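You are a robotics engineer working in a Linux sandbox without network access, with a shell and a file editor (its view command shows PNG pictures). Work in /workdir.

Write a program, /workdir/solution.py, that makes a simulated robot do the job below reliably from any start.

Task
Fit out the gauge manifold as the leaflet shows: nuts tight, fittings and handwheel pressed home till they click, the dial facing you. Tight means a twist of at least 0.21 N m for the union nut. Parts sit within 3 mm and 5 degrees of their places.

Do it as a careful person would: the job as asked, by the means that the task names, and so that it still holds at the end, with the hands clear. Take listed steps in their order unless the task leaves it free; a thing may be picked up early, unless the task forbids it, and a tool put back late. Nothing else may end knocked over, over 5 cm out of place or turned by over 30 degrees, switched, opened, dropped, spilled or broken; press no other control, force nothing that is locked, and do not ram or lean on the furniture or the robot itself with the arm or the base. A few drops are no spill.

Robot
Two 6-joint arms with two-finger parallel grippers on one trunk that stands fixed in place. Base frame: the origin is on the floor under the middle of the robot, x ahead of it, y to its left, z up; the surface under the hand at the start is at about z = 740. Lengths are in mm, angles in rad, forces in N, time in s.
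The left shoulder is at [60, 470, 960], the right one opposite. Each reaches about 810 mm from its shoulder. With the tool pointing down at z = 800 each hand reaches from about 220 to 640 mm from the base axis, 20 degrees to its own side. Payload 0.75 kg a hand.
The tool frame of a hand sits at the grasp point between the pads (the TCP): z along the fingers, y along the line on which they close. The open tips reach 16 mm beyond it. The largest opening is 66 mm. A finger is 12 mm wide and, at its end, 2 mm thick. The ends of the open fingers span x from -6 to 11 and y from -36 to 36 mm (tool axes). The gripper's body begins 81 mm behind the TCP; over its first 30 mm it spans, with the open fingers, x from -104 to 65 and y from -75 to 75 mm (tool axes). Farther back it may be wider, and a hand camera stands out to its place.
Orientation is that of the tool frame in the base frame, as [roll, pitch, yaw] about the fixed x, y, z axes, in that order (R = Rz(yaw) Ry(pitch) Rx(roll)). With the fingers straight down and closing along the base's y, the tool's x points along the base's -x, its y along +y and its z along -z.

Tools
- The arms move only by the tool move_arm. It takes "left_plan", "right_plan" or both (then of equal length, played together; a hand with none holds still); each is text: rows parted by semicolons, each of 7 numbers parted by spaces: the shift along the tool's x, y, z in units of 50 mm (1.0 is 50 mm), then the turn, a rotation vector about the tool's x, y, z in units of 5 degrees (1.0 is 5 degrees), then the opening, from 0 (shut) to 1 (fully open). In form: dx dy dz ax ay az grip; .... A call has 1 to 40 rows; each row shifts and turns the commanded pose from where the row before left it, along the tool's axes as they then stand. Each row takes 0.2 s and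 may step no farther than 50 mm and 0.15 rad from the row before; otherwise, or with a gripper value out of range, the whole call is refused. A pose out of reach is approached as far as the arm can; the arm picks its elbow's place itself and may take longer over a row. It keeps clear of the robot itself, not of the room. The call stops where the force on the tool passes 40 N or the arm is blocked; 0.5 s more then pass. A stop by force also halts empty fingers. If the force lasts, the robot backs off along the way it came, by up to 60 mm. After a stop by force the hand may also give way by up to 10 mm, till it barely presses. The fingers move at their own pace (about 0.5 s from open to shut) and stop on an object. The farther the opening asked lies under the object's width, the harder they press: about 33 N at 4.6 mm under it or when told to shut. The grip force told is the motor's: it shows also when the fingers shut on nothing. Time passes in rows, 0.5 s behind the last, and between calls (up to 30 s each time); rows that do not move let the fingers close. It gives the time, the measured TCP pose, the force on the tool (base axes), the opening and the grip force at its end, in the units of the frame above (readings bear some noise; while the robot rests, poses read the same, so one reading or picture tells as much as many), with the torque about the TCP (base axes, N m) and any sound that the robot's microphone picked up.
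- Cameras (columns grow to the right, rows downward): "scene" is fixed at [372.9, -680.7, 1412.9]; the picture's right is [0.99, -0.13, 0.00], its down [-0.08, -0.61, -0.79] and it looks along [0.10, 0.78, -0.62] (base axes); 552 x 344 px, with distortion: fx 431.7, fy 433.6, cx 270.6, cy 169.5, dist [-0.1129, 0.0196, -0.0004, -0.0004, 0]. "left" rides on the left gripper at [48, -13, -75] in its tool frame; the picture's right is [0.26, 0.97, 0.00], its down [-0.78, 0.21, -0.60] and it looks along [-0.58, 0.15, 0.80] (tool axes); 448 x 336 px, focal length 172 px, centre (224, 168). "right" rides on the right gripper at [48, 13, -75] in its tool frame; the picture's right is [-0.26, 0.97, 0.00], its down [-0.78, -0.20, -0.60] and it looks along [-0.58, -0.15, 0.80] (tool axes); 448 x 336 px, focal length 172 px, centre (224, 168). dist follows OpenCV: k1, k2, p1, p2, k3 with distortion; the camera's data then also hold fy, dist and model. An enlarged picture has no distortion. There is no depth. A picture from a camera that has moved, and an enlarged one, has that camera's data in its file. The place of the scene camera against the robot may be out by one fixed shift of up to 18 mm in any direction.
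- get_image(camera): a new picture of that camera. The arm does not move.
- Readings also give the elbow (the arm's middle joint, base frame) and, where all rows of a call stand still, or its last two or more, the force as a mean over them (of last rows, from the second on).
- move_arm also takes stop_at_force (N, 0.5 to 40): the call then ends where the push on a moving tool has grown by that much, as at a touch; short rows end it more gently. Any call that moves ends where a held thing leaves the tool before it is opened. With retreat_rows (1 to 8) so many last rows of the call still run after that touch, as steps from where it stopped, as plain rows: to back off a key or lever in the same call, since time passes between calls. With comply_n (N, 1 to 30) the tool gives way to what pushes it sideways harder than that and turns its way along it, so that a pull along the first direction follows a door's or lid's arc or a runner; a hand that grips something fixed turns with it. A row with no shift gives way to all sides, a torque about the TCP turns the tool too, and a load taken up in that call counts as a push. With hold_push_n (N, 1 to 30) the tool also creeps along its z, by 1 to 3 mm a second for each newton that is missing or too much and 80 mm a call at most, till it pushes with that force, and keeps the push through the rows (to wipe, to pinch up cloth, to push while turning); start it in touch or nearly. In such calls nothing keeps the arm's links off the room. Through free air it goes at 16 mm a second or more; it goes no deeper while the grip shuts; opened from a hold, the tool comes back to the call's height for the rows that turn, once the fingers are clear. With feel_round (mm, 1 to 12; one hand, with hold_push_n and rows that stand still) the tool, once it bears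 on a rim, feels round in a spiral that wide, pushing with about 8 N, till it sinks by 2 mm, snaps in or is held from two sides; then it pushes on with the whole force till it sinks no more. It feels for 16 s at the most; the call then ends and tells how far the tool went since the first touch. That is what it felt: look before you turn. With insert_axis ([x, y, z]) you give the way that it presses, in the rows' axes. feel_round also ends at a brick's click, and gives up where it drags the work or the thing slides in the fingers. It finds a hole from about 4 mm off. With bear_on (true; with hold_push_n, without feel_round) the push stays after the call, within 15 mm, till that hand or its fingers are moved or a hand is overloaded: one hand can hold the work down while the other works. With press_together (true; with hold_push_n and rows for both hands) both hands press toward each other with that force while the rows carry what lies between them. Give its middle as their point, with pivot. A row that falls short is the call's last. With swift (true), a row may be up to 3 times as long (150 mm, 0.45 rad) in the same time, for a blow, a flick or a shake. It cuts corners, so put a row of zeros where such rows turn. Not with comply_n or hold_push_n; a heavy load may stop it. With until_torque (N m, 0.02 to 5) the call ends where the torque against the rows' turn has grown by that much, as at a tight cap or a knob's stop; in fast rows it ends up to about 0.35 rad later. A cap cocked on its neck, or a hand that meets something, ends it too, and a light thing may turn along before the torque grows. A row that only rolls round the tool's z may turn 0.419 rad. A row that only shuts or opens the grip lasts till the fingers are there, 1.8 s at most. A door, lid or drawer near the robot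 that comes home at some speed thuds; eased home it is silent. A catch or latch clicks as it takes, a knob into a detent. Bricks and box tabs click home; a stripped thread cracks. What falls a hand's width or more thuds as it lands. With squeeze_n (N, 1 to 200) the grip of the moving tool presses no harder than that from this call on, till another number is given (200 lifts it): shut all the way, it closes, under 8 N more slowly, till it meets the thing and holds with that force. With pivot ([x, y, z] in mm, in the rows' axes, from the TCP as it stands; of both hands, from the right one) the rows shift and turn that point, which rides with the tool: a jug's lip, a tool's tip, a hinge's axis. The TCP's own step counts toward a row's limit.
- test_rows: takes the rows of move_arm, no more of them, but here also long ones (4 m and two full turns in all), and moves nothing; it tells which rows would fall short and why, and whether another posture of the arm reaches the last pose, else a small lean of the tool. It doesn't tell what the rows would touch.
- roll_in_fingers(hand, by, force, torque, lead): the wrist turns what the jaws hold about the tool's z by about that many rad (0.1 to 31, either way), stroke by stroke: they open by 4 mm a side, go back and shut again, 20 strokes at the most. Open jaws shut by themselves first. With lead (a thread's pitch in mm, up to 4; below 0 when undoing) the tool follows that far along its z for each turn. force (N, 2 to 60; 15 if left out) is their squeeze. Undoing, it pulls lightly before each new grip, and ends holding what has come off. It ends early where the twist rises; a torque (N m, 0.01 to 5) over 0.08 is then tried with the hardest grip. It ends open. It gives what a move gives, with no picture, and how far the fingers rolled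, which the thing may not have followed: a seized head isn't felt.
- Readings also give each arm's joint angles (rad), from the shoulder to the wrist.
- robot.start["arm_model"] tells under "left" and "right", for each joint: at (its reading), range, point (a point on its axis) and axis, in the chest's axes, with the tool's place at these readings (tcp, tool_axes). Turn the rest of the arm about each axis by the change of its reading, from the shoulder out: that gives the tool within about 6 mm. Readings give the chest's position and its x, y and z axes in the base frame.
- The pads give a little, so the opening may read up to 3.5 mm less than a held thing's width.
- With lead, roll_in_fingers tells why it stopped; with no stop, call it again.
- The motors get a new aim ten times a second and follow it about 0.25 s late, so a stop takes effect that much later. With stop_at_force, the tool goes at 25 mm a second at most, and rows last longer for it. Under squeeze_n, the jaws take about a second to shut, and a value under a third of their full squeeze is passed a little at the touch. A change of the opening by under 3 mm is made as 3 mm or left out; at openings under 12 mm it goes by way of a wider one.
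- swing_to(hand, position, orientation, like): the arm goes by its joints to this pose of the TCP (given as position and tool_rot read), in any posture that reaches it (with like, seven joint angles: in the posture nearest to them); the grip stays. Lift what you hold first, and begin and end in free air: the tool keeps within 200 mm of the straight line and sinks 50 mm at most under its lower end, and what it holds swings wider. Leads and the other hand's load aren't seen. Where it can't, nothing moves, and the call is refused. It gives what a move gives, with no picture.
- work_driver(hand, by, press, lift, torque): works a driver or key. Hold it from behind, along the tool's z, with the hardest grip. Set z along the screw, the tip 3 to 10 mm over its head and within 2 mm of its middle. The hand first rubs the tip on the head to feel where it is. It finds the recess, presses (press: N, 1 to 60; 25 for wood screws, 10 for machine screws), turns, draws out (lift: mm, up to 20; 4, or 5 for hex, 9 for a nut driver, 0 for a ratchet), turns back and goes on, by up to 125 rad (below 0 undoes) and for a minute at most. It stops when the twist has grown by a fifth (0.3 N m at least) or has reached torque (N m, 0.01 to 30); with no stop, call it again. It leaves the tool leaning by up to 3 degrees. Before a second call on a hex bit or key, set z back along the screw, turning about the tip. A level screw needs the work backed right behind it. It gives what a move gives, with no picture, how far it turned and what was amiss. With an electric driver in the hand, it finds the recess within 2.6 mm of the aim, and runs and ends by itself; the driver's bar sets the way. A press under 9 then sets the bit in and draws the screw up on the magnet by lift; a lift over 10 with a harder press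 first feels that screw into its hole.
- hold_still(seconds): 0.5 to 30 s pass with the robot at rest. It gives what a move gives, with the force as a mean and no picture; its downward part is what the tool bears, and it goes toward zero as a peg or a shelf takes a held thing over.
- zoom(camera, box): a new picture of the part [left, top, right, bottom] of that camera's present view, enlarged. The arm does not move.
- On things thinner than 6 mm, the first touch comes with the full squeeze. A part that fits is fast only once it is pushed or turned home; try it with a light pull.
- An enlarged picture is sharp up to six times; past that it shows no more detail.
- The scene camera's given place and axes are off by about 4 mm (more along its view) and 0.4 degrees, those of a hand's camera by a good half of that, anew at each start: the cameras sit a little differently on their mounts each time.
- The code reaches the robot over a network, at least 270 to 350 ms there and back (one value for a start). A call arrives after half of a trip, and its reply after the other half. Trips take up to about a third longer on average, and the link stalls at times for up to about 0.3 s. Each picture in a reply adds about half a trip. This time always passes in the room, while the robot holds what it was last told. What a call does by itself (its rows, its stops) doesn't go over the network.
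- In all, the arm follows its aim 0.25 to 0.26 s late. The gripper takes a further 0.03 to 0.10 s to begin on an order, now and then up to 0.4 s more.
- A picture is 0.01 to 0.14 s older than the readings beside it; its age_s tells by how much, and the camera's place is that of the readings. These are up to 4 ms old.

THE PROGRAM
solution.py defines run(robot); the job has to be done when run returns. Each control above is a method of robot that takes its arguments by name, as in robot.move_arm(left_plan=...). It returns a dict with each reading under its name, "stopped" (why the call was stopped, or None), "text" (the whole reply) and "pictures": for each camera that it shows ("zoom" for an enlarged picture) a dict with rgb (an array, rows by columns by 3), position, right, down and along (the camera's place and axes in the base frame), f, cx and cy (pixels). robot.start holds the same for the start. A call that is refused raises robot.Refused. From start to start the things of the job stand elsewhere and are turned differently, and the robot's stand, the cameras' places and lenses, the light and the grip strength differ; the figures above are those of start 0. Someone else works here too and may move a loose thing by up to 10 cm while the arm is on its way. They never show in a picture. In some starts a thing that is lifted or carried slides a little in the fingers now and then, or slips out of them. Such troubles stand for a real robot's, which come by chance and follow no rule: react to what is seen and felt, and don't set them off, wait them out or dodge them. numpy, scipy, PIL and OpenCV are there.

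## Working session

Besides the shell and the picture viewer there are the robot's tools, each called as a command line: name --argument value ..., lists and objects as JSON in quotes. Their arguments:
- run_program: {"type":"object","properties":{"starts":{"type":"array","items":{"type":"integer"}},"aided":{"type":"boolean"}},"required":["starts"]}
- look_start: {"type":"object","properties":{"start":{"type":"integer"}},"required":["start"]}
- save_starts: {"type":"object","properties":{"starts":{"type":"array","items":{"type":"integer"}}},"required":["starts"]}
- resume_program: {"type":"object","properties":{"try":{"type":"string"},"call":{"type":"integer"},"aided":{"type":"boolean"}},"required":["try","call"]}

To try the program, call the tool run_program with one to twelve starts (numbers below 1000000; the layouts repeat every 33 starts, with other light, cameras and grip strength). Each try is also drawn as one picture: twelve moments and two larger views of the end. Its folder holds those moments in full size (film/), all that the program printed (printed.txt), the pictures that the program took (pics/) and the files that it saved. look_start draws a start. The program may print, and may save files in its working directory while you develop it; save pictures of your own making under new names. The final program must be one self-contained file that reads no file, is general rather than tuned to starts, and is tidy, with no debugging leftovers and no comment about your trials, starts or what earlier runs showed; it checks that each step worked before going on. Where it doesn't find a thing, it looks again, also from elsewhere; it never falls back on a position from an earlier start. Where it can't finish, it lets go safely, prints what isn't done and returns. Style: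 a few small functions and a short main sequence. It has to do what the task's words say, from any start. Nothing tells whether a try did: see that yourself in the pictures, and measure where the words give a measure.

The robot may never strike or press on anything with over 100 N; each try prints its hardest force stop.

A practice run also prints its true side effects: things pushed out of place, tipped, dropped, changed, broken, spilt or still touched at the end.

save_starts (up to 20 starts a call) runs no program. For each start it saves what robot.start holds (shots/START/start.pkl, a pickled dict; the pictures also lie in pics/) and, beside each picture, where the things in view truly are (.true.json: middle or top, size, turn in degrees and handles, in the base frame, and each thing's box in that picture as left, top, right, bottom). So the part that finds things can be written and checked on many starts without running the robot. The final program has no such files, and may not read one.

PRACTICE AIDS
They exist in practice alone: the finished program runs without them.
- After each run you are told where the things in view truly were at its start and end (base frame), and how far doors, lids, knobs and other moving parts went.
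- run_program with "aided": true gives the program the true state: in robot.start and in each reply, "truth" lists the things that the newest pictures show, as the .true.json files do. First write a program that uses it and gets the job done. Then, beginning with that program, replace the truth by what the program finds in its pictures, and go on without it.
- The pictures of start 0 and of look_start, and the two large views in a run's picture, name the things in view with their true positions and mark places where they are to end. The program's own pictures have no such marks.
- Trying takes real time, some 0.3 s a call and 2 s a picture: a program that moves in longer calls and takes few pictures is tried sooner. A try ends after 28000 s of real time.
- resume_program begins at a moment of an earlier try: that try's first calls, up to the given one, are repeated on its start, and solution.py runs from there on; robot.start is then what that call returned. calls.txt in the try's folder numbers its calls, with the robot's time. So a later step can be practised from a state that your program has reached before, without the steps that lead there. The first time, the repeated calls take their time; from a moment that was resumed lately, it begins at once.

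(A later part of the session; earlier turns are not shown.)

View /workdir/runs/026_start5/film.png

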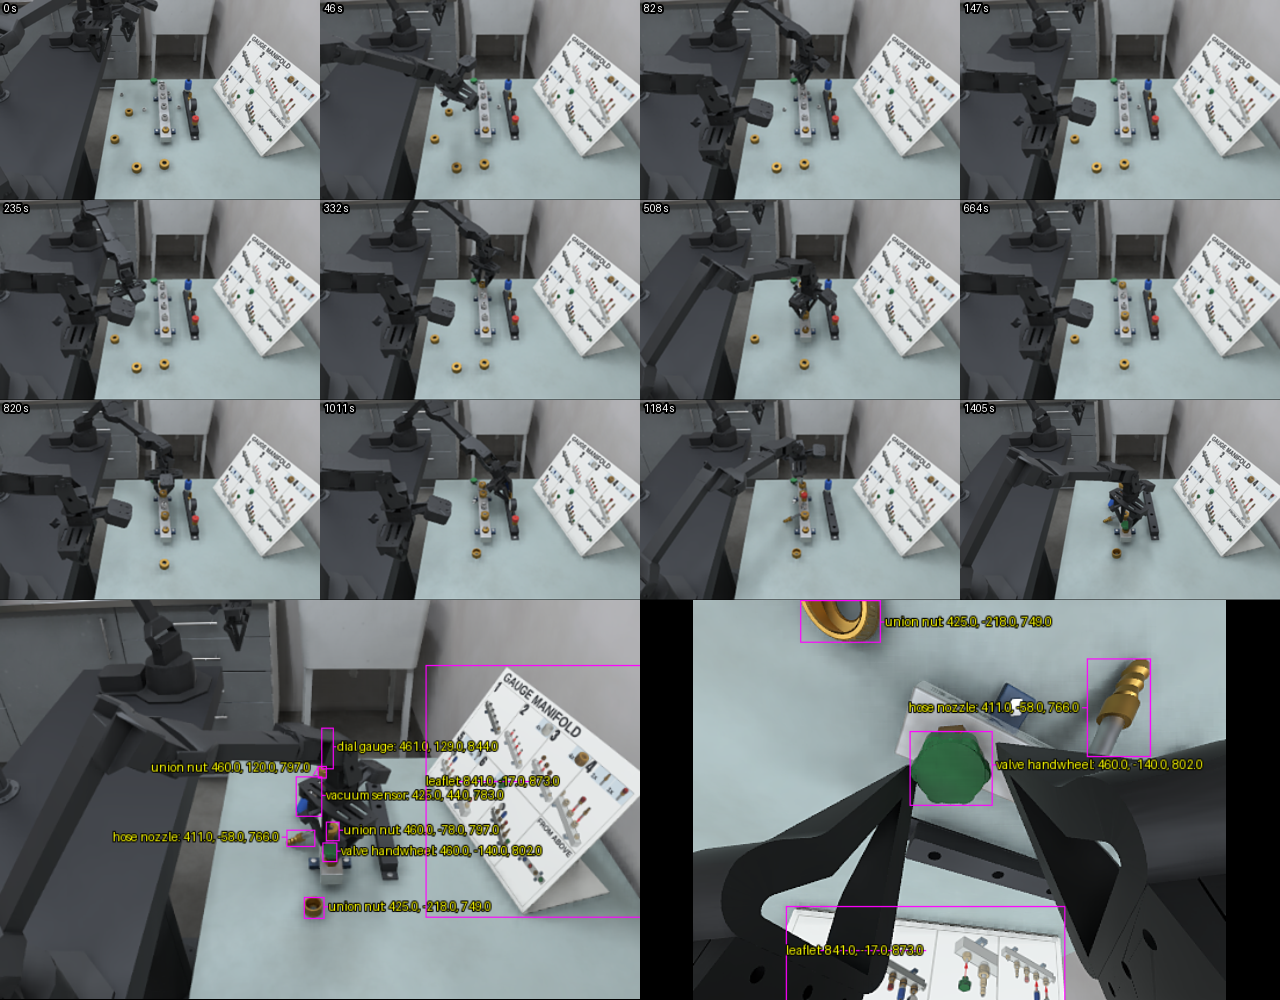

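```bash
cd /workdir/dev; wc -l src/*.py *.py; ls ../runs
```

```text
   246 src/10_geometry.py
   239 src/20_vision.py
   266 src/30_arm.py
    76 src/40_cell.py
   149 src/45_plan.py
   135 src/50_moves.py
    34 armfit.py
     7 build.py
    35 circ.py
    27 e1.py
    17 e2.py
    12 e3.py
    30 e4.py
    12 e5.py
    11 e6.py
     9 e7.py
    14 e8.py
    45 fing.py
   115 fit0.py
    74 fit1.py
    12 fric.py
    55 lib0.py
    14 mont.py
    19 plot.py
     9 show.py
  1111 sol.py
    13 spyread.py
    22 stiff.py
    23 t_cal.py
    21 t_hard.py
    24 t_hard2.py
    32 t_plan.py
    18 unwarp.py
    32 xh.py
    62 xm.py
    69 xs.py
  3089 total
002_start0
003_start0
004_start0
005_start0
005_start6
005_start8
006_start0
007_start0
007_start6
008_start0
009_start0
010_start0
011_start6
012_start6
013_start6
014_start6
015_start6
016_start6
017_start6
018_start6
019_start6
020_start5
021_start5
022_start5
023_start5
024_start5
025_start6
026_start5
```

```bash
cd /workdir/dev; cat src/10_geometry.py src/20_vision.py
```

```text
"""Fit out the gauge manifold: ferrules, union nuts, fittings, handwheel.

All places are in the manifold's frame (mm): the origin is on the bench under
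the bar, x runs across it away from the robot, y along it and z up.  Each arm
calibrates itself in that frame from its own camera's pictures of the manifold.
"""
from dataclasses import dataclass
from functools import cache

import cv2
import numpy as np
from scipy.ndimage import gaussian_filter1d, map_coordinates
from scipy.spatial.transform import Rotation

UP = np.array([0.0, 0.0, 1.0])
BENCH_Z = 740.0

# The manifold and its rack.
PORTS = {"dial": 120.0, "sensor": 54.0, "vent": -12.0, "hose": -78.0}
PORT_TOP, VALVE_Y, STEM_TOP = 56.0, -140.0, 62.0
FEET_Y = (87.0, -111.0)
RACK_X = 110.0
SLOTS = {"vent": -110.0, "dial": -40.0, "hose": 30.0, "sensor": 100.0}

# Each part as slices from its foot up: from, to, half sizes in x and y, radius.
SHAPES = {
    "ferrule": [(0, 12, 0, 0, 8)],
    "nut": [(0, 18.5, 0, 0, 16)],
    "handwheel": [(0, 24, 0, 0, 18)],
    "hose": [(0, 38, 0, 0, 6), (38, 51, 0, 0, 9), (51, 78, 0, 0, 7)],
    "vent": [(0, 38, 0, 0, 6), (38, 70, 0, 0, 12.5)],
    "sensor": [(0, 38, 0, 0, 6), (38, 88, 0, 0, 15), (88, 96, 0, 0, 6)],
    "dial": [(0, 47, 0, 0, 7), (47, 96, 11, 17, 0), (54, 89, 11, 24.5, 0)],
}

# The arms.
UPPER_ARM, FOREARM, HAND, ELBOW_BEND = 305.87, 300.0, 199.8, 0.196
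SHOULDERS = {"left": np.array([60.0, 470.0, 960.0]), "right": np.array([60.0, -470.0, 960.0])}
FULL_OPENING = 66.0
PAD_X, TIP_Z = 3.15, 16.0


class Failed(Exception):
    """A step could not be done."""


# ---------------------------------------------------------------- geometry

def vec(*values):
    return np.array(values, float)


def unit(v):
    return v / np.linalg.norm(v, axis=-1, keepdims=True)


def rot_z(a):
    c, s = np.cos(a), np.sin(a)
    return np.array([[c, -s, 0], [s, c, 0], [0, 0, 1]])


def rot_y(a):
    c, s = np.cos(a), np.sin(a)
    return np.array([[c, 0, s], [0, 1, 0], [-s, 0, c]])


def turn(rotvec):
    return Rotation.from_rotvec(rotvec).as_matrix()


def rotvec(R):
    return Rotation.from_matrix(R).as_rotvec()


def attitude(yaw, tilt):
    """Tool axes: fingers down, leaning `tilt` degrees toward the heading `yaw`."""
    return rot_z(np.radians(yaw)) @ rot_y(np.pi - np.radians(tilt))


@dataclass
class Pose:
    p: np.ndarray
    R: np.ndarray

    def __matmul__(self, other):
        if isinstance(other, Pose):
            return Pose(self.p + self.R @ other.p, self.R @ other.R)
        return self.p + np.asarray(other, float) @ self.R.T

    def inv(self):
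        return Pose(-self.R.T @ self.p, self.R.T)

    def shifted(self, by):
        return Pose(self.p + by, self.R)

    def nudged(self, step):
        """Shifted by step[:3] and turned about its own origin by step[3:]."""
        return Pose(self.p + step[:3], turn(step[3:]) @ self.R)

    def minus(self, other):
        return np.r_[self.p - other.p, rotvec(self.R @ other.R.T)]

    def swung(self, centre, angle):
        """Turned about the upright line through `centre`."""
        Q = rot_z(angle)
        return Pose(centre + Q @ (self.p - centre), Q @ self.R)


def upright(p, yaw=0.0):
    return Pose(np.array(p, float), rot_z(yaw))


def links(q):
    """Joint points, joint axes and tool pose, measured from the shoulder."""
    waist = rot_z(q[0])
    fore = waist @ rot_y(q[1] + q[2])
    rolled = fore @ rot_z(q[3])
    R = rolled @ rot_y(q[4]) @ rot_z(q[5])
    elbow = UPPER_ARM * (waist @ rot_y(q[1] + ELBOW_BEND))[:, 2]
    wrist = elbow + FOREARM * fore[:, 2]
    points = np.array([0 * UP, 0 * UP, elbow, wrist, wrist, wrist])
    axes = np.array([UP, waist[:, 1], waist[:, 1], fore[:, 2], rolled[:, 1], R[:, 2]])
    return points, axes, Pose(wrist + HAND * R[:, 2], R)


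def forward(q):
    return links(q)[2]


def inverse(pose):
    """Joint angles for a tool pose measured from the shoulder."""
    w = pose.p - HAND * pose.R[:, 2]
    bend = np.arccos(np.clip((w @ w - UPPER_ARM ** 2 - FOREARM ** 2) / (2 * UPPER_ARM * FOREARM), -1, 1))
    lean = np.arctan2(np.hypot(w[0], w[1]), w[2]) - np.arctan2(
        FOREARM * np.sin(bend), UPPER_ARM + FOREARM * np.cos(bend))
    waist = np.arctan2(w[1], w[0])
    W = (rot_z(waist) @ rot_y(lean + bend)).T @ pose.R
    return vec(waist, lean - ELBOW_BEND, bend + ELBOW_BEND, np.arctan2(W[1, 2], W[0, 2]),
               np.arccos(np.clip(W[2, 2], -1, 1)), np.arctan2(W[2, 1], -W[2, 0]))


def jacobian(q, point):
    """How a point riding on the tool shifts, and the tool turns, with each joint."""
    points, axes, _ = links(q)
    return np.vstack([np.cross(axes, point - points).T, axes.T])


def solid(x, y, z0, z1, half_x=0.0, half_y=0.0, radius=0.0):
    """An upright box, cylinder or rounded box."""
    return vec(x, y, z0, z1, half_x, half_y, radius)


def distances(points, solids):
    """Signed distance from each point to each solid."""
    s, p = np.asarray(solids), points[..., None, :]
    d = np.abs(p[..., :2] - s[:, :2]) - s[:, 4:6]
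    side = np.linalg.norm(np.maximum(d, 0), axis=-1) + np.minimum(d.max(-1), 0) - s[:, 6]
    level = np.maximum(s[:, 2] - p[..., 2], p[..., 2] - s[:, 3])
    outside = np.hypot(np.maximum(side, 0), np.maximum(level, 0))
    return outside + np.minimum(np.maximum(side, level), 0)


def clearance(points, solids, enough=30.0):
    """The least distance between points and solids, as far as it is less than enough."""
    middle = points.mean(0)
    near = distances(middle, solids) < np.linalg.norm(points - middle, axis=1).max() + enough
    return distances(points, np.asarray(solids)[near]).min(initial=enough)


def hidden(eye, points, solids):
    """Which points have a solid's bounding box between them and the eye."""
    s = np.asarray(solids)
    half = s[:, 4:6] + 0.9 * s[:, 6:] - 0.5
    low, high = np.c_[s[:, :2] - half, s[:, 2] + 0.5], np.c_[s[:, :2] + half, s[:, 3] - 0.5]
    start, way = points[:, None], (eye - points)[:, None] + 1e-9
    a, b = (low - start) / way, (high - start) / way
    enter, leave = np.minimum(a, b).max(-1), np.maximum(a, b).min(-1)
    return ((enter < leave) & (leave > 0) & (enter < 1)).any(1)


def fixture_solids():
    solids = [solid(0, -4.7, 10, 38, 18.5, 164), solid(0, 172, 10, 38, 15, 14),
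              solid(0, VALVE_Y, 38, 50, radius=13), solid(0, VALVE_Y, 50, STEM_TOP, radius=4),
              solid(RACK_X, -5, 0, 25, 15, 130), solid(RACK_X, -5, 0, 6.5, 15, 148)]
    solids += [solid(0, y, 0, 10.5, 39, 10.5) for y in FEET_Y]
    solids += [solid(x, y, 10, 13.7, radius=5.8) for x in (-31, 31) for y in FEET_Y]
    return solids + [solid(0, y, 38, PORT_TOP, radius=12.5) for y in PORTS.values()]


@dataclass(eq=False)
class Part:
    """A part, with its frame at the middle of its foot and z along its axis."""
    kind: str
    pose: Pose
    fitted: bool = False

    @property
    def foot(self):
        return self.pose.p

    @property
    def standing(self):
        return self.pose.R[2, 2] > 0.95

    def solids(self):
        x, y, z = self.foot
        if self.standing:
            return [solid(x, y, z + z0, z + z1, *size) for z0, z1, *size in SHAPES[self.kind]]
        return [solid(x, y, 0, z, radius=1.5) for x, y, z in self.pose @ hull_points(self.kind) if z > 4]


def ring(z, radius, count):
    a = np.arange(count) * 2 * np.pi / count
    return np.c_[radius * np.cos(a), radius * np.sin(a), np.full(count, z)]


@cache
def hull_points(kind):
    return np.concatenate([ring(z, radius, 10) if radius else lattice([-half_x, half_x], [-half_y, 0, half_y], [z])
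                           for z0, z1, half_x, half_y, radius in SHAPES[kind] for z in np.linspace(z0, z1, 3)])


def finger_corners(width, side):
    """Cross-sections (level, corner, xyz) of one finger in the tool frame."""
    levels = [(TIP_Z, -1.7, 8.0, 0.0, 2.4), (-32, -20, 18.5, 4.7, 23), (-48, -29, 30, 6, 26), (-72, -20, 21, 6, 27)]
    return np.array([[(x, side * (width / 2 + y), z) for x, y in ((x0, y0), (x1, y0), (x1, y1), (x0, y1))]
                     for z, x0, x1, y0, y1 in levels])


def lattice(xs, ys, zs):
    return np.stack(np.meshgrid(xs, ys, zs), -1).reshape(-1, 3).astype(float)


@cache
def hand_points(width, side):
    """Points on the fingers, and on the gripper's body and camera, in the tool frame."""
    fingers = []
    for corners in (finger_corners(width, 1), finger_corners(width, -1)):
        rings = np.concatenate([np.linspace(a, b, count)[:-1] for a, b, count in zip(corners, corners[1:], (10, 4, 4))])
        fingers.append(np.linspace(rings, np.roll(rings, 1, 1), 4)[:-1].reshape(-1, 3))
    across, camera = np.linspace(-75, 75, 13), -side * vec(2, 13, 24)
    body = [lattice([-18, 0, 18], across, [-75]), lattice([-26, 26], across, [-97]),
            lattice(np.linspace(-102, -38, 6), np.linspace(-24, 24, 5), [-94]),
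            lattice([55], camera, [-71]), lattice([43, 67], camera, [-83]),
            lattice([25], [-25, 0, 25], np.arange(-112, -215, -12))]
    return np.concatenate(fingers), np.concatenate(body)


# ---------------------------------------------------------------- pictures

class Picture:
    """A pinhole picture, the pose of its camera and the pixels that the hand covers."""

    def __init__(self, data, pose=None):
        self.rgb = data["rgb"].astype(np.float32)
        self.f, self.centre = data["f"], vec(data["cx"], data["cy"]) - 0.5
        self.size = vec(*self.rgb.shape[1::-1])
        axes = turn(rotvec(np.column_stack([data["right"], data["down"], data["along"]])))
        self.pose = pose or Pose(np.array(data["position"], float), axes)
        self.covered = np.zeros(self.rgb.shape[:2], np.uint8)
        grey = self.rgb.mean(2)
        self.grey = grey / np.clip(np.percentile(grey, 75), 60, None)

    def pixels(self, local):
        return self.centre + self.f * local[..., :2] / np.maximum(local[..., 2:], 1.0)

    def project(self, points):
        return self.pixels(self.pose.inv() @ points)

    def on_level(self, uv, z):
        """Where the ray through a pixel meets the height z."""
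        ray = self.pose.R @ np.r_[(uv - self.centre) / self.f, 1.0]
        return self.pose.p + ray * (z - self.pose.p[2]) / min(ray[2], -1e-6)

    def cover(self, points):
        hull = cv2.convexHull(self.project(points).clip(-1e4, 1e4).astype(np.int32))
        cv2.fillConvexPoly(self.covered, hull, 1)
        cv2.polylines(self.covered, [hull], True, 1, 7)

    def shows(self, uv):
        inside = ((uv > 3) & (uv < self.size - 4)).all(-1)
        u, v = np.moveaxis(np.round(uv).clip(0, self.size - 1).astype(int), -1, 0)
        return inside & (self.covered[v, u] == 0)


# An edge model is an array (sample, 3, xyz) of point, tangent and way to the brighter side.

def line(a, b, bright, count):
    a, b = vec(*a), vec(*b)
    points = a + (np.arange(count)[:, None] + 0.5) / count * (b - a)
    return np.stack(np.broadcast_arrays(points, unit(b - a), vec(*bright)), 1)


def circle(centre, radius, bright_outside, count=24):
    a = np.arange(count) * 2 * np.pi / count
    out = np.c_[np.cos(a), np.sin(a), 0 * a]
    return np.stack([vec(*centre) + radius * out, np.cross(UP, out), out if bright_outside else -out], 1)


def hexagon(centre, radius):
    corners = [centre + radius * vec(np.sin(a), np.cos(a), 0) for a in np.arange(7) * np.pi / 3]
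    return np.concatenate([line(a, b, unit(centre - (a + b) / 2), 2) for a, b in zip(corners, corners[1:])])


def outline(a, b, out, z0, z1, eye, bright_outside, count):
    """The outline of an upright face from a to b: its foot if it faces the eye, else its top."""
    out = vec(*out, 0)
    z = z0 if (eye[:2] - a) @ out[:2] > 0 else z1
    return line((*a, z), (*b, z), out if bright_outside else -out, count)


def fixture_edges(eye):
    edges = [hexagon(vec(x, y, 13.7), 5.8) for x in (-31, 31) for y in FEET_Y]
    edges += [hexagon(vec(RACK_X + 0.7, y, 6.7), 5.9) for y in (-144.8, 135.2)]
    for y in PORTS.values():
        edges += [circle((0, y, PORT_TOP), 8.77, True), circle((0, y, PORT_TOP), 11.73, False)]
    edges.append(outline((-15, -168.5), (15, -168.5), (0, -1), 9.6, 38.1, eye, False, 5))
    for s in (-1, 1):
        edges.append(outline((18.5 * s, -165), (18.5 * s, 155), (s, 0), 9.6, 38.1, eye, False, 30))
        x = RACK_X + 0.7 + 14.9 * s
        edges.append(outline((x, -130), (x, 120), (s, 0), 0, 25, eye, True, 24))
        for y in FEET_Y:
            edges.append(outline((39.2 * s, y - 8), (39.2 * s, y + 8), (s, 0), 0, 10.6, eye, True, 5))
            edges += [outline((22 * s, y + 10.5 * t), (38 * s, y + 10.5 * t), (0, t), 0, 10.6, eye, True, 5)
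                      for t in (-1, 1)]
    return np.concatenate(edges)


def finger_edges(width):
    edges = []
    for s in (-1, 1):
        y = s * width / 2
        outer, back = vec(8.0, y + 2.4 * s, TIP_Z), vec(0.206, 0.425 * s, -1)
        inner, flank = vec(-1.7, y, TIP_Z), vec(-0.35, 0.096 * s, -1)
        edges += [line(outer + back, outer + 25 * back, (0, s, 1), 14),
                  line((7.0, y, TIP_Z), (-0.7, y, TIP_Z), (0, -s, 0), 10),
                  line(inner + flank, inner + 40 * flank, (0, -s, 0), 14)]
    return np.concatenate(edges)


def project_edges(pic, edges, in_camera):
    """Pixels of the samples and their normals toward the brighter side."""
    points = edges[:, 0]
    uv = pic.pixels(in_camera @ points)
    along = pic.pixels(in_camera @ (points + 0.1 * edges[:, 1])) - uv
    bright = pic.pixels(in_camera @ (points + 0.1 * edges[:, 2])) - uv
    normal = unit(np.c_[-along[:, 1], along[:, 0]] + 1e-12)
    return uv, normal * np.sign((normal * bright).sum(1))[:, None]


def find_steps(image, uv, normal, reach):
    """Offset along each normal of the best dark-to-bright step, and its strength."""
    t = np.arange(-reach - 2, reach + 2.01, 0.5)
    at = uv[:, None] + t[:, None] * normal[:, None]
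    profile = map_coordinates(image, [at[..., 1], at[..., 0]], order=1, mode="nearest")
    slope = 2 * gaussian_filter1d(profile, 1.6, axis=1, order=1, mode="nearest")
    peak = (slope >= np.roll(slope, 1, 1)) & (slope >= np.roll(slope, -1, 1)) & (np.abs(t) <= reach)
    merit = np.where(peak, slope * np.exp(-0.5 * (t / reach) ** 2), 0)
    i, k = np.arange(len(uv)), merit.argmax(1).clip(1, len(t) - 2)
    before, top, after = slope[i, k - 1], slope[i, k], slope[i, k + 1]
    offset = t[k] + 0.25 * (before - after) / np.minimum(before - 2 * top + after, -1e-6)
    return offset, np.where(merit[i, k] > 0, top, 0)


@dataclass
class Fit:
    pose: Pose
    information: np.ndarray
    found: int
    share: float


def align(pic, model, prior, spread, reach, start=None, thing=None):
    """Refine a pose until the model's edges lie on the picture's.

    model(pose) gives pairs of image and edges.  The pose is that of the edges'
    frame, or, where `thing` gives that frame, the pose of the camera.
    `spread` is the covariance of `prior`, `reach` the first search range in pixels.
    """
    pose, stiffness = start or prior, np.linalg.inv(spread)
    finest = 1.5 * np.sqrt(pic.f / 172)
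    in_camera = (lambda x: x.inv() @ thing) if thing else (lambda x: pic.pose.inv() @ x)
    steps = np.diag([1e-2] * 3 + [1e-4] * 3)
    for reach in np.geomspace(max(reach, 1.5 * finest), finest, 5):
        points, normals, targets, weights = [], [], [], []
        for image, edges in model(pose):
            uv, normal = project_edges(pic, edges, in_camera(pose))
            seen = pic.shows(uv)
            offset, strength = find_steps(image, uv[seen], normal[seen], reach)
            points.append(edges[seen, 0])
            normals.append(normal[seen])
            targets.append(uv[seen] + offset[:, None] * normal[seen])
            weights.append(np.clip(strength / 0.05, 0, 1) * (strength > 0.012))
        points, normals, targets, weights = map(np.concatenate, (points, normals, targets, weights))

        def misfit(x):
            return ((pic.pixels(in_camera(x) @ points) - targets) * normals).sum(1)

        for _ in range(3):
            r = misfit(pose)
            J = np.array([(misfit(pose.nudged(d)) - r) / d.sum() for d in steps]).T
            w = weights ** 2 / (1 + (4 * r / reach) ** 2) / (0.4 * reach) ** 2
            information = J.T @ (w[:, None] * J)
            pose = pose.nudged(-np.linalg.solve(information + stiffness,
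                                                J.T @ (w * r) + stiffness @ pose.minus(prior)))
    good = (weights > 0.25) & (np.abs(misfit(pose)) < 0.5 * finest)
    return Fit(pose, information, int(good.sum()), good.sum() / max(len(good), 1))


def spread_of(shift, degrees):
    return np.diag(np.r_[np.broadcast_to(shift, 3), np.radians(np.broadcast_to(degrees, 3))] ** 2.0)


def edge_field(image, blur, floor):
    """Gradient directions of the image, fading out where it is flat."""
    smooth = cv2.GaussianBlur(image, (0, 0), blur)
    gradient = np.dstack([cv2.Sobel(smooth, cv2.CV_32F, 1, 0), cv2.Sobel(smooth, cv2.CV_32F, 0, 1)]) / 8
    return gradient / (np.linalg.norm(gradient, axis=2, keepdims=True) + floor)


def coarse_turns(pic, edges, degrees):
    """The few turns of the camera, within so many degrees, that best lay the edges on the picture."""
    field = edge_field(pic.grey, 1.6 * pic.f / 172, 0.012) * (pic.covered == 0)[..., None]
    _, normal = project_edges(pic, edges, pic.pose.inv())
    across, about = np.arange(-degrees, degrees + 0.1, 0.8), np.arange(-degrees, degrees + 0.1, 2.0) * 0.7
    turns = np.radians(np.stack(np.meshgrid(across, across, about), -1).reshape(-1, 3))
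    local = pic.pose.inv() @ edges[:, 0]
    score = []
    for chunk in np.array_split(turns, len(turns) // 500 + 1):
        uv = pic.pixels(local @ turn(chunk))
        u, v = np.moveaxis(np.round(uv).clip(0, pic.size - 1).astype(int), -1, 0)
        score.append((field[v, u] * normal).sum((1, 2)))
    score, best = np.concatenate(score), []
    for _ in range(4):
        best.append(turns[score.argmax()])
        score[np.linalg.norm((turns - best[-1]) * [1, 1, 0.5], axis=1) < np.radians(2)] = -np.inf
    return [Pose(pic.pose.p, pic.pose.R @ turn(t)) for t in best]


def locate_camera(pic, solids, spread):
    """Fit the camera's pose to the manifold in its picture; None if the manifold is not made out."""
    def model(pose):
        edges = fixture_edges(pose.p)
        return [(pic.grey, edges[~hidden(pose.p, edges[:, 0], solids)])]

    distance = np.linalg.norm(pic.pose.p - vec(0, np.clip(pic.pose.p[1], -150, 150), 40))
    doubt = np.sqrt(np.diag(spread)[3:].max()) + np.sqrt(np.diag(spread)[:3].max()) / distance
    if doubt > np.radians(1.2):
        starts, reach = coarse_turns(pic, model(pic.pose)[0][1], min(13, 3 * np.degrees(doubt))), 0.035
    else:
        starts, reach = [pic.pose], 2.5 * doubt
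    fit = max((align(pic, model, pic.pose, spread, reach * pic.f, start, upright([0, 0, 0])) for start in starts),
              key=lambda fit: fit.found * fit.share)
    return fit if fit.found >= (100 if len(starts) > 1 else 30) and fit.share > 0.55 else None


def colour_blobs(pic, channel):
    """Middles of the largest patches in which one colour channel clearly leads."""
    rgb = cv2.GaussianBlur(pic.rgb, (0, 0), 1)
    lead = (rgb[..., channel] + 10) / (np.delete(rgb, channel, 2).max(2) + 10)
    mask = (lead > (1.7, 1.25, 1.45)[channel]) & (pic.covered == 0)
    _, _, stats, middles = cv2.connectedComponentsWithStats(mask.astype(np.uint8))
    order = 1 + np.argsort(-stats[1:, cv2.CC_STAT_AREA])[:12]
    return [(middles[i], stats[i, cv2.CC_STAT_AREA]) for i in order]


def guess_manifold(pic):
    """Rough pose of the manifold in the base frame, from the red vent and the blue sensor in the rack."""
    def candidates(channel, height, face):
        for uv, area in colour_blobs(pic, channel):
            place = pic.on_level(uv, BENCH_Z + height)
            size = area * ((pic.pose.inv() @ place)[2] / pic.f) ** 2 / face
            if 0.25 < size < 2.5:
                yield place, abs(np.log(size))

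    span, guesses = SLOTS["sensor"] - SLOTS["vent"], []
    for vent, vent_doubt in candidates(0, 68, 600):
        for sensor, sensor_doubt in candidates(2, 70, 1400):
            way = sensor - vent
            stretch, heading = np.hypot(*way[:2]) / span, np.arctan2(-way[0], way[1])
            if 0.8 < stretch < 1.25 and abs(heading) < 0.8:
                middle = vec(*(vent + sensor)[:2] / 2, BENCH_Z)
                origin = middle - rot_z(heading) @ vec(RACK_X, SLOTS["vent"] + span / 2, 0)
                guesses.append((vent_doubt + sensor_doubt + 8 * abs(stretch - 1), Pose(origin, rot_z(heading))))
    return min(guesses, key=lambda guess: guess[0])[1] if guesses else None
```

```bash
cd /workdir/dev; cat src/30_arm.py src/40_cell.py
```

```text
# ---------------------------------------------------------------- the arms

READING_NOISE = spread_of(0.35, 0.08)
ENCODER_STEP = 2 * np.pi / 4096
JOINT_PLAY = np.radians([0.1, 1.15, 0.25, 0.1, 0.1, 0.17])
JOINT_STIFFNESS = 1000 * vec(43, 265, 227, 10.4, 37, 10.4)
JOINT_SAG = np.radians([0.0, 0.8, -0.1, 0.0, 0.25, 0.0])


class Arm:
    """One arm with its calibration, its camera and what is known of its joints' friction.

    The calibration holds the shoulder's place (3), the joints' zero errors (6)
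    and the error of the camera's mount (6).
    """

    def __init__(self, robot, name):
        self.robot, self.name = robot, name
        self.side = 1 if name == "left" else -1
        self.take(robot.start)
        self.aim, self.unloaded, self.opening = self.q, self.q, self.width
        self.sag, self.play, self.sense = JOINT_SAG.copy(), JOINT_PLAY.copy(), np.zeros(6)
        self.mount = self.read.inv() @ Picture(robot.start["pictures"][name]).pose
        self.mount_spread = spread_of(2.5, 0.3)
        self.place_in(upright([0, 0, 0]))
        self.held = self.grasp = None

    def take(self, reply):
        self.reply = reply
        self.read = Pose(vec(*reply[self.name + "_position"]),
                         Rotation.from_euler("xyz", reply[self.name + "_tool_rot"]).as_matrix())
        coarse = np.delete(reply[self.name + "_joint angles"], 2) * [-self.side, 1, 1, -self.side, 1, -self.side]
        tool = forward(coarse)
        J = jacobian(coarse, tool.p)
        miss = self.read.shifted(-SHOULDERS[self.name]).minus(tool)
        self.q = coarse + ENCODER_STEP ** 2 / 12 * J.T @ np.linalg.solve(
            ENCODER_STEP ** 2 / 12 * J @ J.T + spread_of(0.25, 0.05), miss)
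        self.width = reply[self.name + "_grip_width"]
        return reply

    # Calibration.

    def place_in(self, manifold):
        """Begin the calibration anew from a rough pose of the manifold in the base frame."""
        self.sightings = []
        self.first = np.r_[manifold.inv() @ SHOULDERS[self.name], -rotvec(manifold.R)[2], np.zeros(11)]
        self.calibration = self.first.copy()
        self.first_spread = np.diag(np.r_[18, 18, 5, np.radians([2.5, 1, 1, 3, 2, 3]), np.zeros(6)] ** 2)
        self.first_spread[9:, 9:] = self.mount_spread
        self.spread = self.first_spread

    @property
    def shoulder(self):
        return self.calibration[:3]

    @property
    def eye(self):
        """The camera's pose in the tool frame."""
        return self.mount.nudged(self.calibration[9:])

    def tool_at(self, q):
        return forward(q + self.calibration[3:9]).shifted(self.shoulder)

    @property
    def pose(self):
        return self.tool_at(self.q)

    def joints_for(self, pose):
        return inverse(pose.shifted(-self.shoulder)) - self.calibration[3:9]

    def camera_at(self, q):
        """The camera's pose and its derivative by the calibration."""
        tool = self.tool_at(q)
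        camera = tool @ self.eye
        joints = jacobian(q + self.calibration[3:9], camera.p - self.shoulder)
        return camera, np.hstack([np.eye(6)[:, :3], joints, np.kron(np.eye(2), tool.R)])

    def learn(self, fit):
        """Add a sighting of the manifold and solve the calibration again."""
        weight = np.linalg.solve(np.eye(6) + fit.information @ READING_NOISE, fit.information)
        self.sightings.append((self.q, fit.pose, weight))
        stiffness = np.linalg.inv(self.first_spread)
        for _ in range(3 if len(self.sightings) < 6 else 1):
            normal, pull = stiffness.copy(), stiffness @ (self.first - self.calibration)
            for q, seen, weight in self.sightings:
                camera, J = self.camera_at(q)
                miss = seen.minus(camera)
                trust = 1.0 if len(self.sightings) < 6 else 1 / (1 + miss @ weight @ miss / 30)
                normal += trust * J.T @ weight @ J
                pull += trust * J.T @ weight @ miss
            self.spread = np.linalg.inv(normal)
            self.calibration = self.calibration + self.spread @ pull

    def measure_mount(self):
        """Find the camera's place on the hand from the open fingertips in its picture."""
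        reply = self.robot.zoom(camera=self.name, box=[144, 92, 304, 212])
        pic = Picture(reply["pictures"]["zoom"], self.mount)
        edges, tool = finger_edges(self.width), upright([0, 0, 0])
        dark = np.minimum(pic.rgb.mean(2), 70) / 130
        rough = align(pic, lambda _: [(dark, edges)], self.mount, self.mount_spread, 30, thing=tool)
        fit = align(pic, lambda _: [(pic.grey, edges)], self.mount, self.mount_spread, 5, rough.pose, tool)
        if fit.share < 0.75:
            return False
        self.mount = fit.pose
        self.mount_spread = np.linalg.inv(fit.information + np.linalg.inv(self.mount_spread)) + spread_of(0.15, 0.02)
        return True

    # Pictures.

    def picture(self, around=None, radius=0.0):
        """The whole view, or an enlarged one of a ball of that radius round a place."""
        camera = self.pose @ self.eye
        if around is None:
            data = self.robot.get_image(camera=self.name)["pictures"][self.name]
        else:
            view = self.robot.start["pictures"][self.name]
            local, size = camera.inv() @ around, vec(*view["rgb"].shape[1::-1])
            half = size / size[1] * np.clip(view["f"] * radius / local[2], size[1] / 12, size[1] / 2.1)
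            middle = np.clip(vec(view["cx"], view["cy"]) + view["f"] * local[:2] / local[2], half, size - half)
            box = [int(v) for v in np.r_[middle - half, middle + half]]
            data = self.robot.zoom(camera=self.name, box=box)["pictures"]["zoom"]
        pic = Picture(data, camera)
        for side in (-1, 1):
            corners = self.pose @ finger_corners(self.width, side)
            pic.cover(corners[:2].reshape(-1, 3))
            pic.cover(corners[1:].reshape(-1, 3))
        return pic

    def sight(self, pic, solids):
        """Correct the picture's pose and the calibration by the manifold, if that is in view."""
        _, J = self.camera_at(self.q)
        fit = locate_camera(pic, solids, J @ self.spread @ J.T + READING_NOISE)
        if fit:
            self.learn(fit)
            pic.pose = fit.pose
        return fit

    # Motion.

    def rows_through(self, aims):
        """Rows that lead the commanded pose through these joint angles."""
        rows = []
        for aim in aims:
            start, end = forward(self.aim), forward(aim)
            step = end.minus(start)
            count = int(max(np.linalg.norm(step[:3]) / 48, np.linalg.norm(step[3:]) / 0.145)) + 1
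            for k in range(count):
                R = start.nudged(step * k / count).R
                rows.append(np.r_[R.T @ step[:3] / 50, np.degrees(R.T @ step[3:]) / 5] / count)
            self.aim = aim
        return rows

    def play_rows(self, rows, **options):
        for at in range(0, len(rows), 40):
            plan = "; ".join(" ".join(f"{v:.5f}" for v in (*row, self.opening / FULL_OPENING))
                             for row in rows[at:at + 40])
            if self.take(self.robot.move_arm(**{self.name + "_plan": plan}, **options))["stopped"]:
                self.aim = self.unloaded = self.q
                break
        return self.reply

    def drive(self, path, push=None, **options):
        """Lead the joints along a path, aiming beyond it by their friction and sag.

        With `push`, the tool is in touch with something and presses down with that force.
        """
        aims, last, moved = [], self.q, False
        for q in path:
            moves = np.abs(q - last) > np.radians(0.015)
            sense = np.where(moves, np.sign(q - last), self.sense * 0.3)
            self.unloaded = np.where(moves, q - self.sag, self.unloaded - self.sense * self.play) + sense * self.play
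            aims.append(self.unloaded - (push or 0) * jacobian(q, forward(q).p)[2] / JOINT_STIFFNESS)
            self.sense, last, moved = sense, q, moves
        reply = self.play_rows(self.rows_through(aims) + [np.zeros(6)], **options)
        if push is None and not reply["stopped"]:
            self.sag = (self.sag + 0.5 * moved * (self.q - last)).clip(JOINT_SAG - 0.04, JOINT_SAG + 0.04)
        return reply

    def step_to(self, goal, point, level):
        """Joint angles that bring a point of the tool to its place in the goal pose, or just over it if `level`.

        The waist and the wrist's pitch make the fine corrections, as they have the least friction.
        """
        miss = goal @ point - self.pose @ point
        J = jacobian(self.q + self.calibration[3:9], self.pose @ point - self.shoulder)[:3]
        step = self.joints_for(goal.shifted(-UP * miss[2] * level)) - self.q
        step *= np.abs(step) > np.radians([np.inf, np.inf, 1.2, 0.5, np.inf, 0.7])
        fine = [0, 4] if level else [0, 4, 1]
        step[fine] = np.linalg.solve(J[:len(fine), fine], (miss - J @ step)[:len(fine)])
        return self.q + step

    def settle(self, goal, point, tolerance):
        """Bring a point of the tool exactly over its place in the goal pose; tell how far off it is."""
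        for _ in range(10):
            miss = goal @ point - self.pose @ point
            if np.hypot(*miss[:2]) < tolerance and miss[2] > -1.2:
                break
            self.drive([self.step_to(goal, point, level=miss[2] > -1.2)])
        return goal @ point - self.pose @ point

    def press(self, goal, point, force, sink=1.0):
        """Push a point of the tool a step down (or pull it up) the line over its place in the goal pose.

        Tells its height over that place.
        """
        height = (self.pose @ point - goal @ point)[2]
        self.drive([self.step_to(goal.shifted(UP * (height - sink)), point, level=False)], push=force)
        return (self.pose @ point - goal @ point)[2]

    def lower(self, goal, point, tolerance=0.4):
        """Come down to a pose in stages, keeping a point of the tool over its place."""
        while (height := (self.pose @ point - goal @ point)[2]) > 6 and not self.reply["stopped"]:
            self.go(goal.shifted(UP * max(3, height - 14)), step=5)
        return self.settle(goal, point, tolerance)

    def ease(self):
        """Stop pushing."""
        self.drive([self.q], push=0)

    @property
    def twist(self):
        """The torque with which the wrist turns a thing clockwise about the vertical."""
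        return vec(*self.reply[self.name + "_ft_torque"]) @ self.read.R[:, 2] / self.read.R[2, 2]

    def straight(self, goal, step=30.0, start=None):
        """Joint angles along the straight line to a pose."""
        start = start or self.pose
        way = goal.minus(start)
        count = int(max(np.linalg.norm(way[:3]) / step, np.linalg.norm(way[3:]) / 0.11)) + 1
        return [self.joints_for(start.nudged(way * k / count)) for k in range(1, count + 1)]

    def go(self, goal, step=30.0, **options):
        return self.drive(self.straight(goal, step), **options)

    def swing(self, goal):
        """Go by the joints, in free air."""
        way = self.joints_for(goal) - self.q
        count = int(np.abs(way / [0.06, 0.06, 0.09, 0.12, 0.12, 0.12]).max()) + 1
        return self.drive([self.q + way * k / count for k in range(1, count + 1)])

    def swing_exactly(self, goal):
        """Swing to a pose given outright, so that the commanded pose is known from here on."""
        q = self.joints_for(goal)
        tool = forward(q).shifted(SHOULDERS[self.name])
        self.take(self.robot.swing_to(hand=self.name, position=tool.p.tolist(),
                                      orientation=Rotation.from_matrix(tool.R).as_euler("xyz").tolist()))
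        self.aim = self.unloaded = self.q if self.reply["stopped"] else q

    def grip(self, opening, **options):
        self.opening = float(np.clip(opening, 0, FULL_OPENING))
        return self.play_rows([np.zeros(6)] * 2, **options)

    def stretch(self, pose):
        """Distance from the shoulder to the wrist."""
        return np.linalg.norm(pose.p - HAND * pose.R[:, 2] - self.shoulder)

    def within_reach(self, pose, limit=595.0):
        """The pose, drawn in toward the shoulder if it lies too far out."""
        w = pose.p - HAND * pose.R[:, 2] - self.shoulder
        excess = np.hypot(*w[:2]) - np.sqrt(limit ** 2 - w[2] ** 2)
        return pose.shifted(-max(excess, 0) * unit(w * [1, 1, 0]))

    def heading_to(self, place):
        return np.degrees(np.arctan2(*(place - self.shoulder)[1::-1]))


# ---------------------------------------------------------------- the cell

def undistorted(data):
    lens = np.array([[data["f"], 0, data["cx"]], [0, data.get("fy", data["f"]), data["cy"]], [0, 0, 1]])
    square = lens * [[1], [0], [1]] + [[0, 0, 0], [0, data["f"], data["cy"]], [0, 0, 0]]
    return dict(data, rgb=cv2.undistort(data["rgb"], lens, vec(*data.get("dist", [0] * 5)), None, square))


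class Cell:
    """Both arms and all that is known of the things on the bench."""

    def __init__(self, robot):
        self.robot = robot
        self.arms = [Arm(robot, "left"), Arm(robot, "right")]
        self.parts = [Part(kind, upright([RACK_X, y, 4.0])) for kind, y in SLOTS.items()]
        self.active = None

    def solids(self, but=None):
        return fixture_solids() + [s for part in self.parts if part is not but for s in part.solids()]

    def obstacles(self, but=None):
        """All solids, with the bench and the leaning leaflet behind the farthest part."""
        edge = max([232] + [part.foot[0] + 14 for part in self.parts])
        leaflet = [solid(edge + 100 + 0.45 * z, -60, z, 280, 100, 400) for z in range(0, 280, 25)]
        return np.array(self.solids(but) + leaflet + [solid(0, 0, -100, 0, 1000, 1000)])

    @staticmethod
    def parked(arm):
        waist = arm.calibration[3]
        return Pose(arm.shoulder + rot_z(waist) @ vec(200, -70 * arm.side, 20), attitude(np.degrees(waist), 0))

    def park(self, arm):
        arm.swing(self.parked(arm))

    def use(self, arm):
        """Make this the working arm, with the other one out of its way."""
        if self.active and self.active is not arm:
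            self.rise(self.active)
            self.park(self.active)
        self.active = arm

    def rise(self, arm):
        pose = arm.pose
        if pose.p[2] < 200:
            arm.go(arm.within_reach(pose.shifted(UP * (200 - pose.p[2]))))

    def find_manifold(self):
        for arm in self.arms:
            arm.measure_mount()
            arm.place_in(upright([0, 0, 0]))
            self.park(arm)
            arm.swing_exactly(self.parked(arm))
        self.scene = Picture(undistorted(self.robot.get_image(camera="scene")["pictures"]["scene"]))
        manifold = guess_manifold(self.scene)
        if not manifold:
            raise Failed("the manifold was not found")
        for arm in self.arms:
            arm.place_in(manifold)

    def view_of(self, arm, target, yaw, tilt, distance, ahead=0.3):
        """The tool pose whose camera has the target in view, clear of the fingers."""
        R = attitude(yaw, tilt)
        ray = R @ arm.eye.R @ unit(vec(0, -ahead, 1))
        return Pose(target - distance * ray - R @ arm.eye.p, R)

    def calibrate(self, arm):
        self.use(arm)
        target = vec(20, 20 * arm.side, 30)
        heading = arm.heading_to(target)
        for yaw, tilt, distance in ((0, 5, 300), (-35, 15, 260), (0, 35, 250), (35, 15, 240), (15, -5, 220)):
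            view = self.view_of(arm, target, heading + yaw * arm.side, tilt, distance)
            view = view.shifted(UP * max(0, 150 - view.p[2]))
            arm.swing(arm.within_reach(view, 570))
            arm.sight(arm.picture(), self.solids())
```

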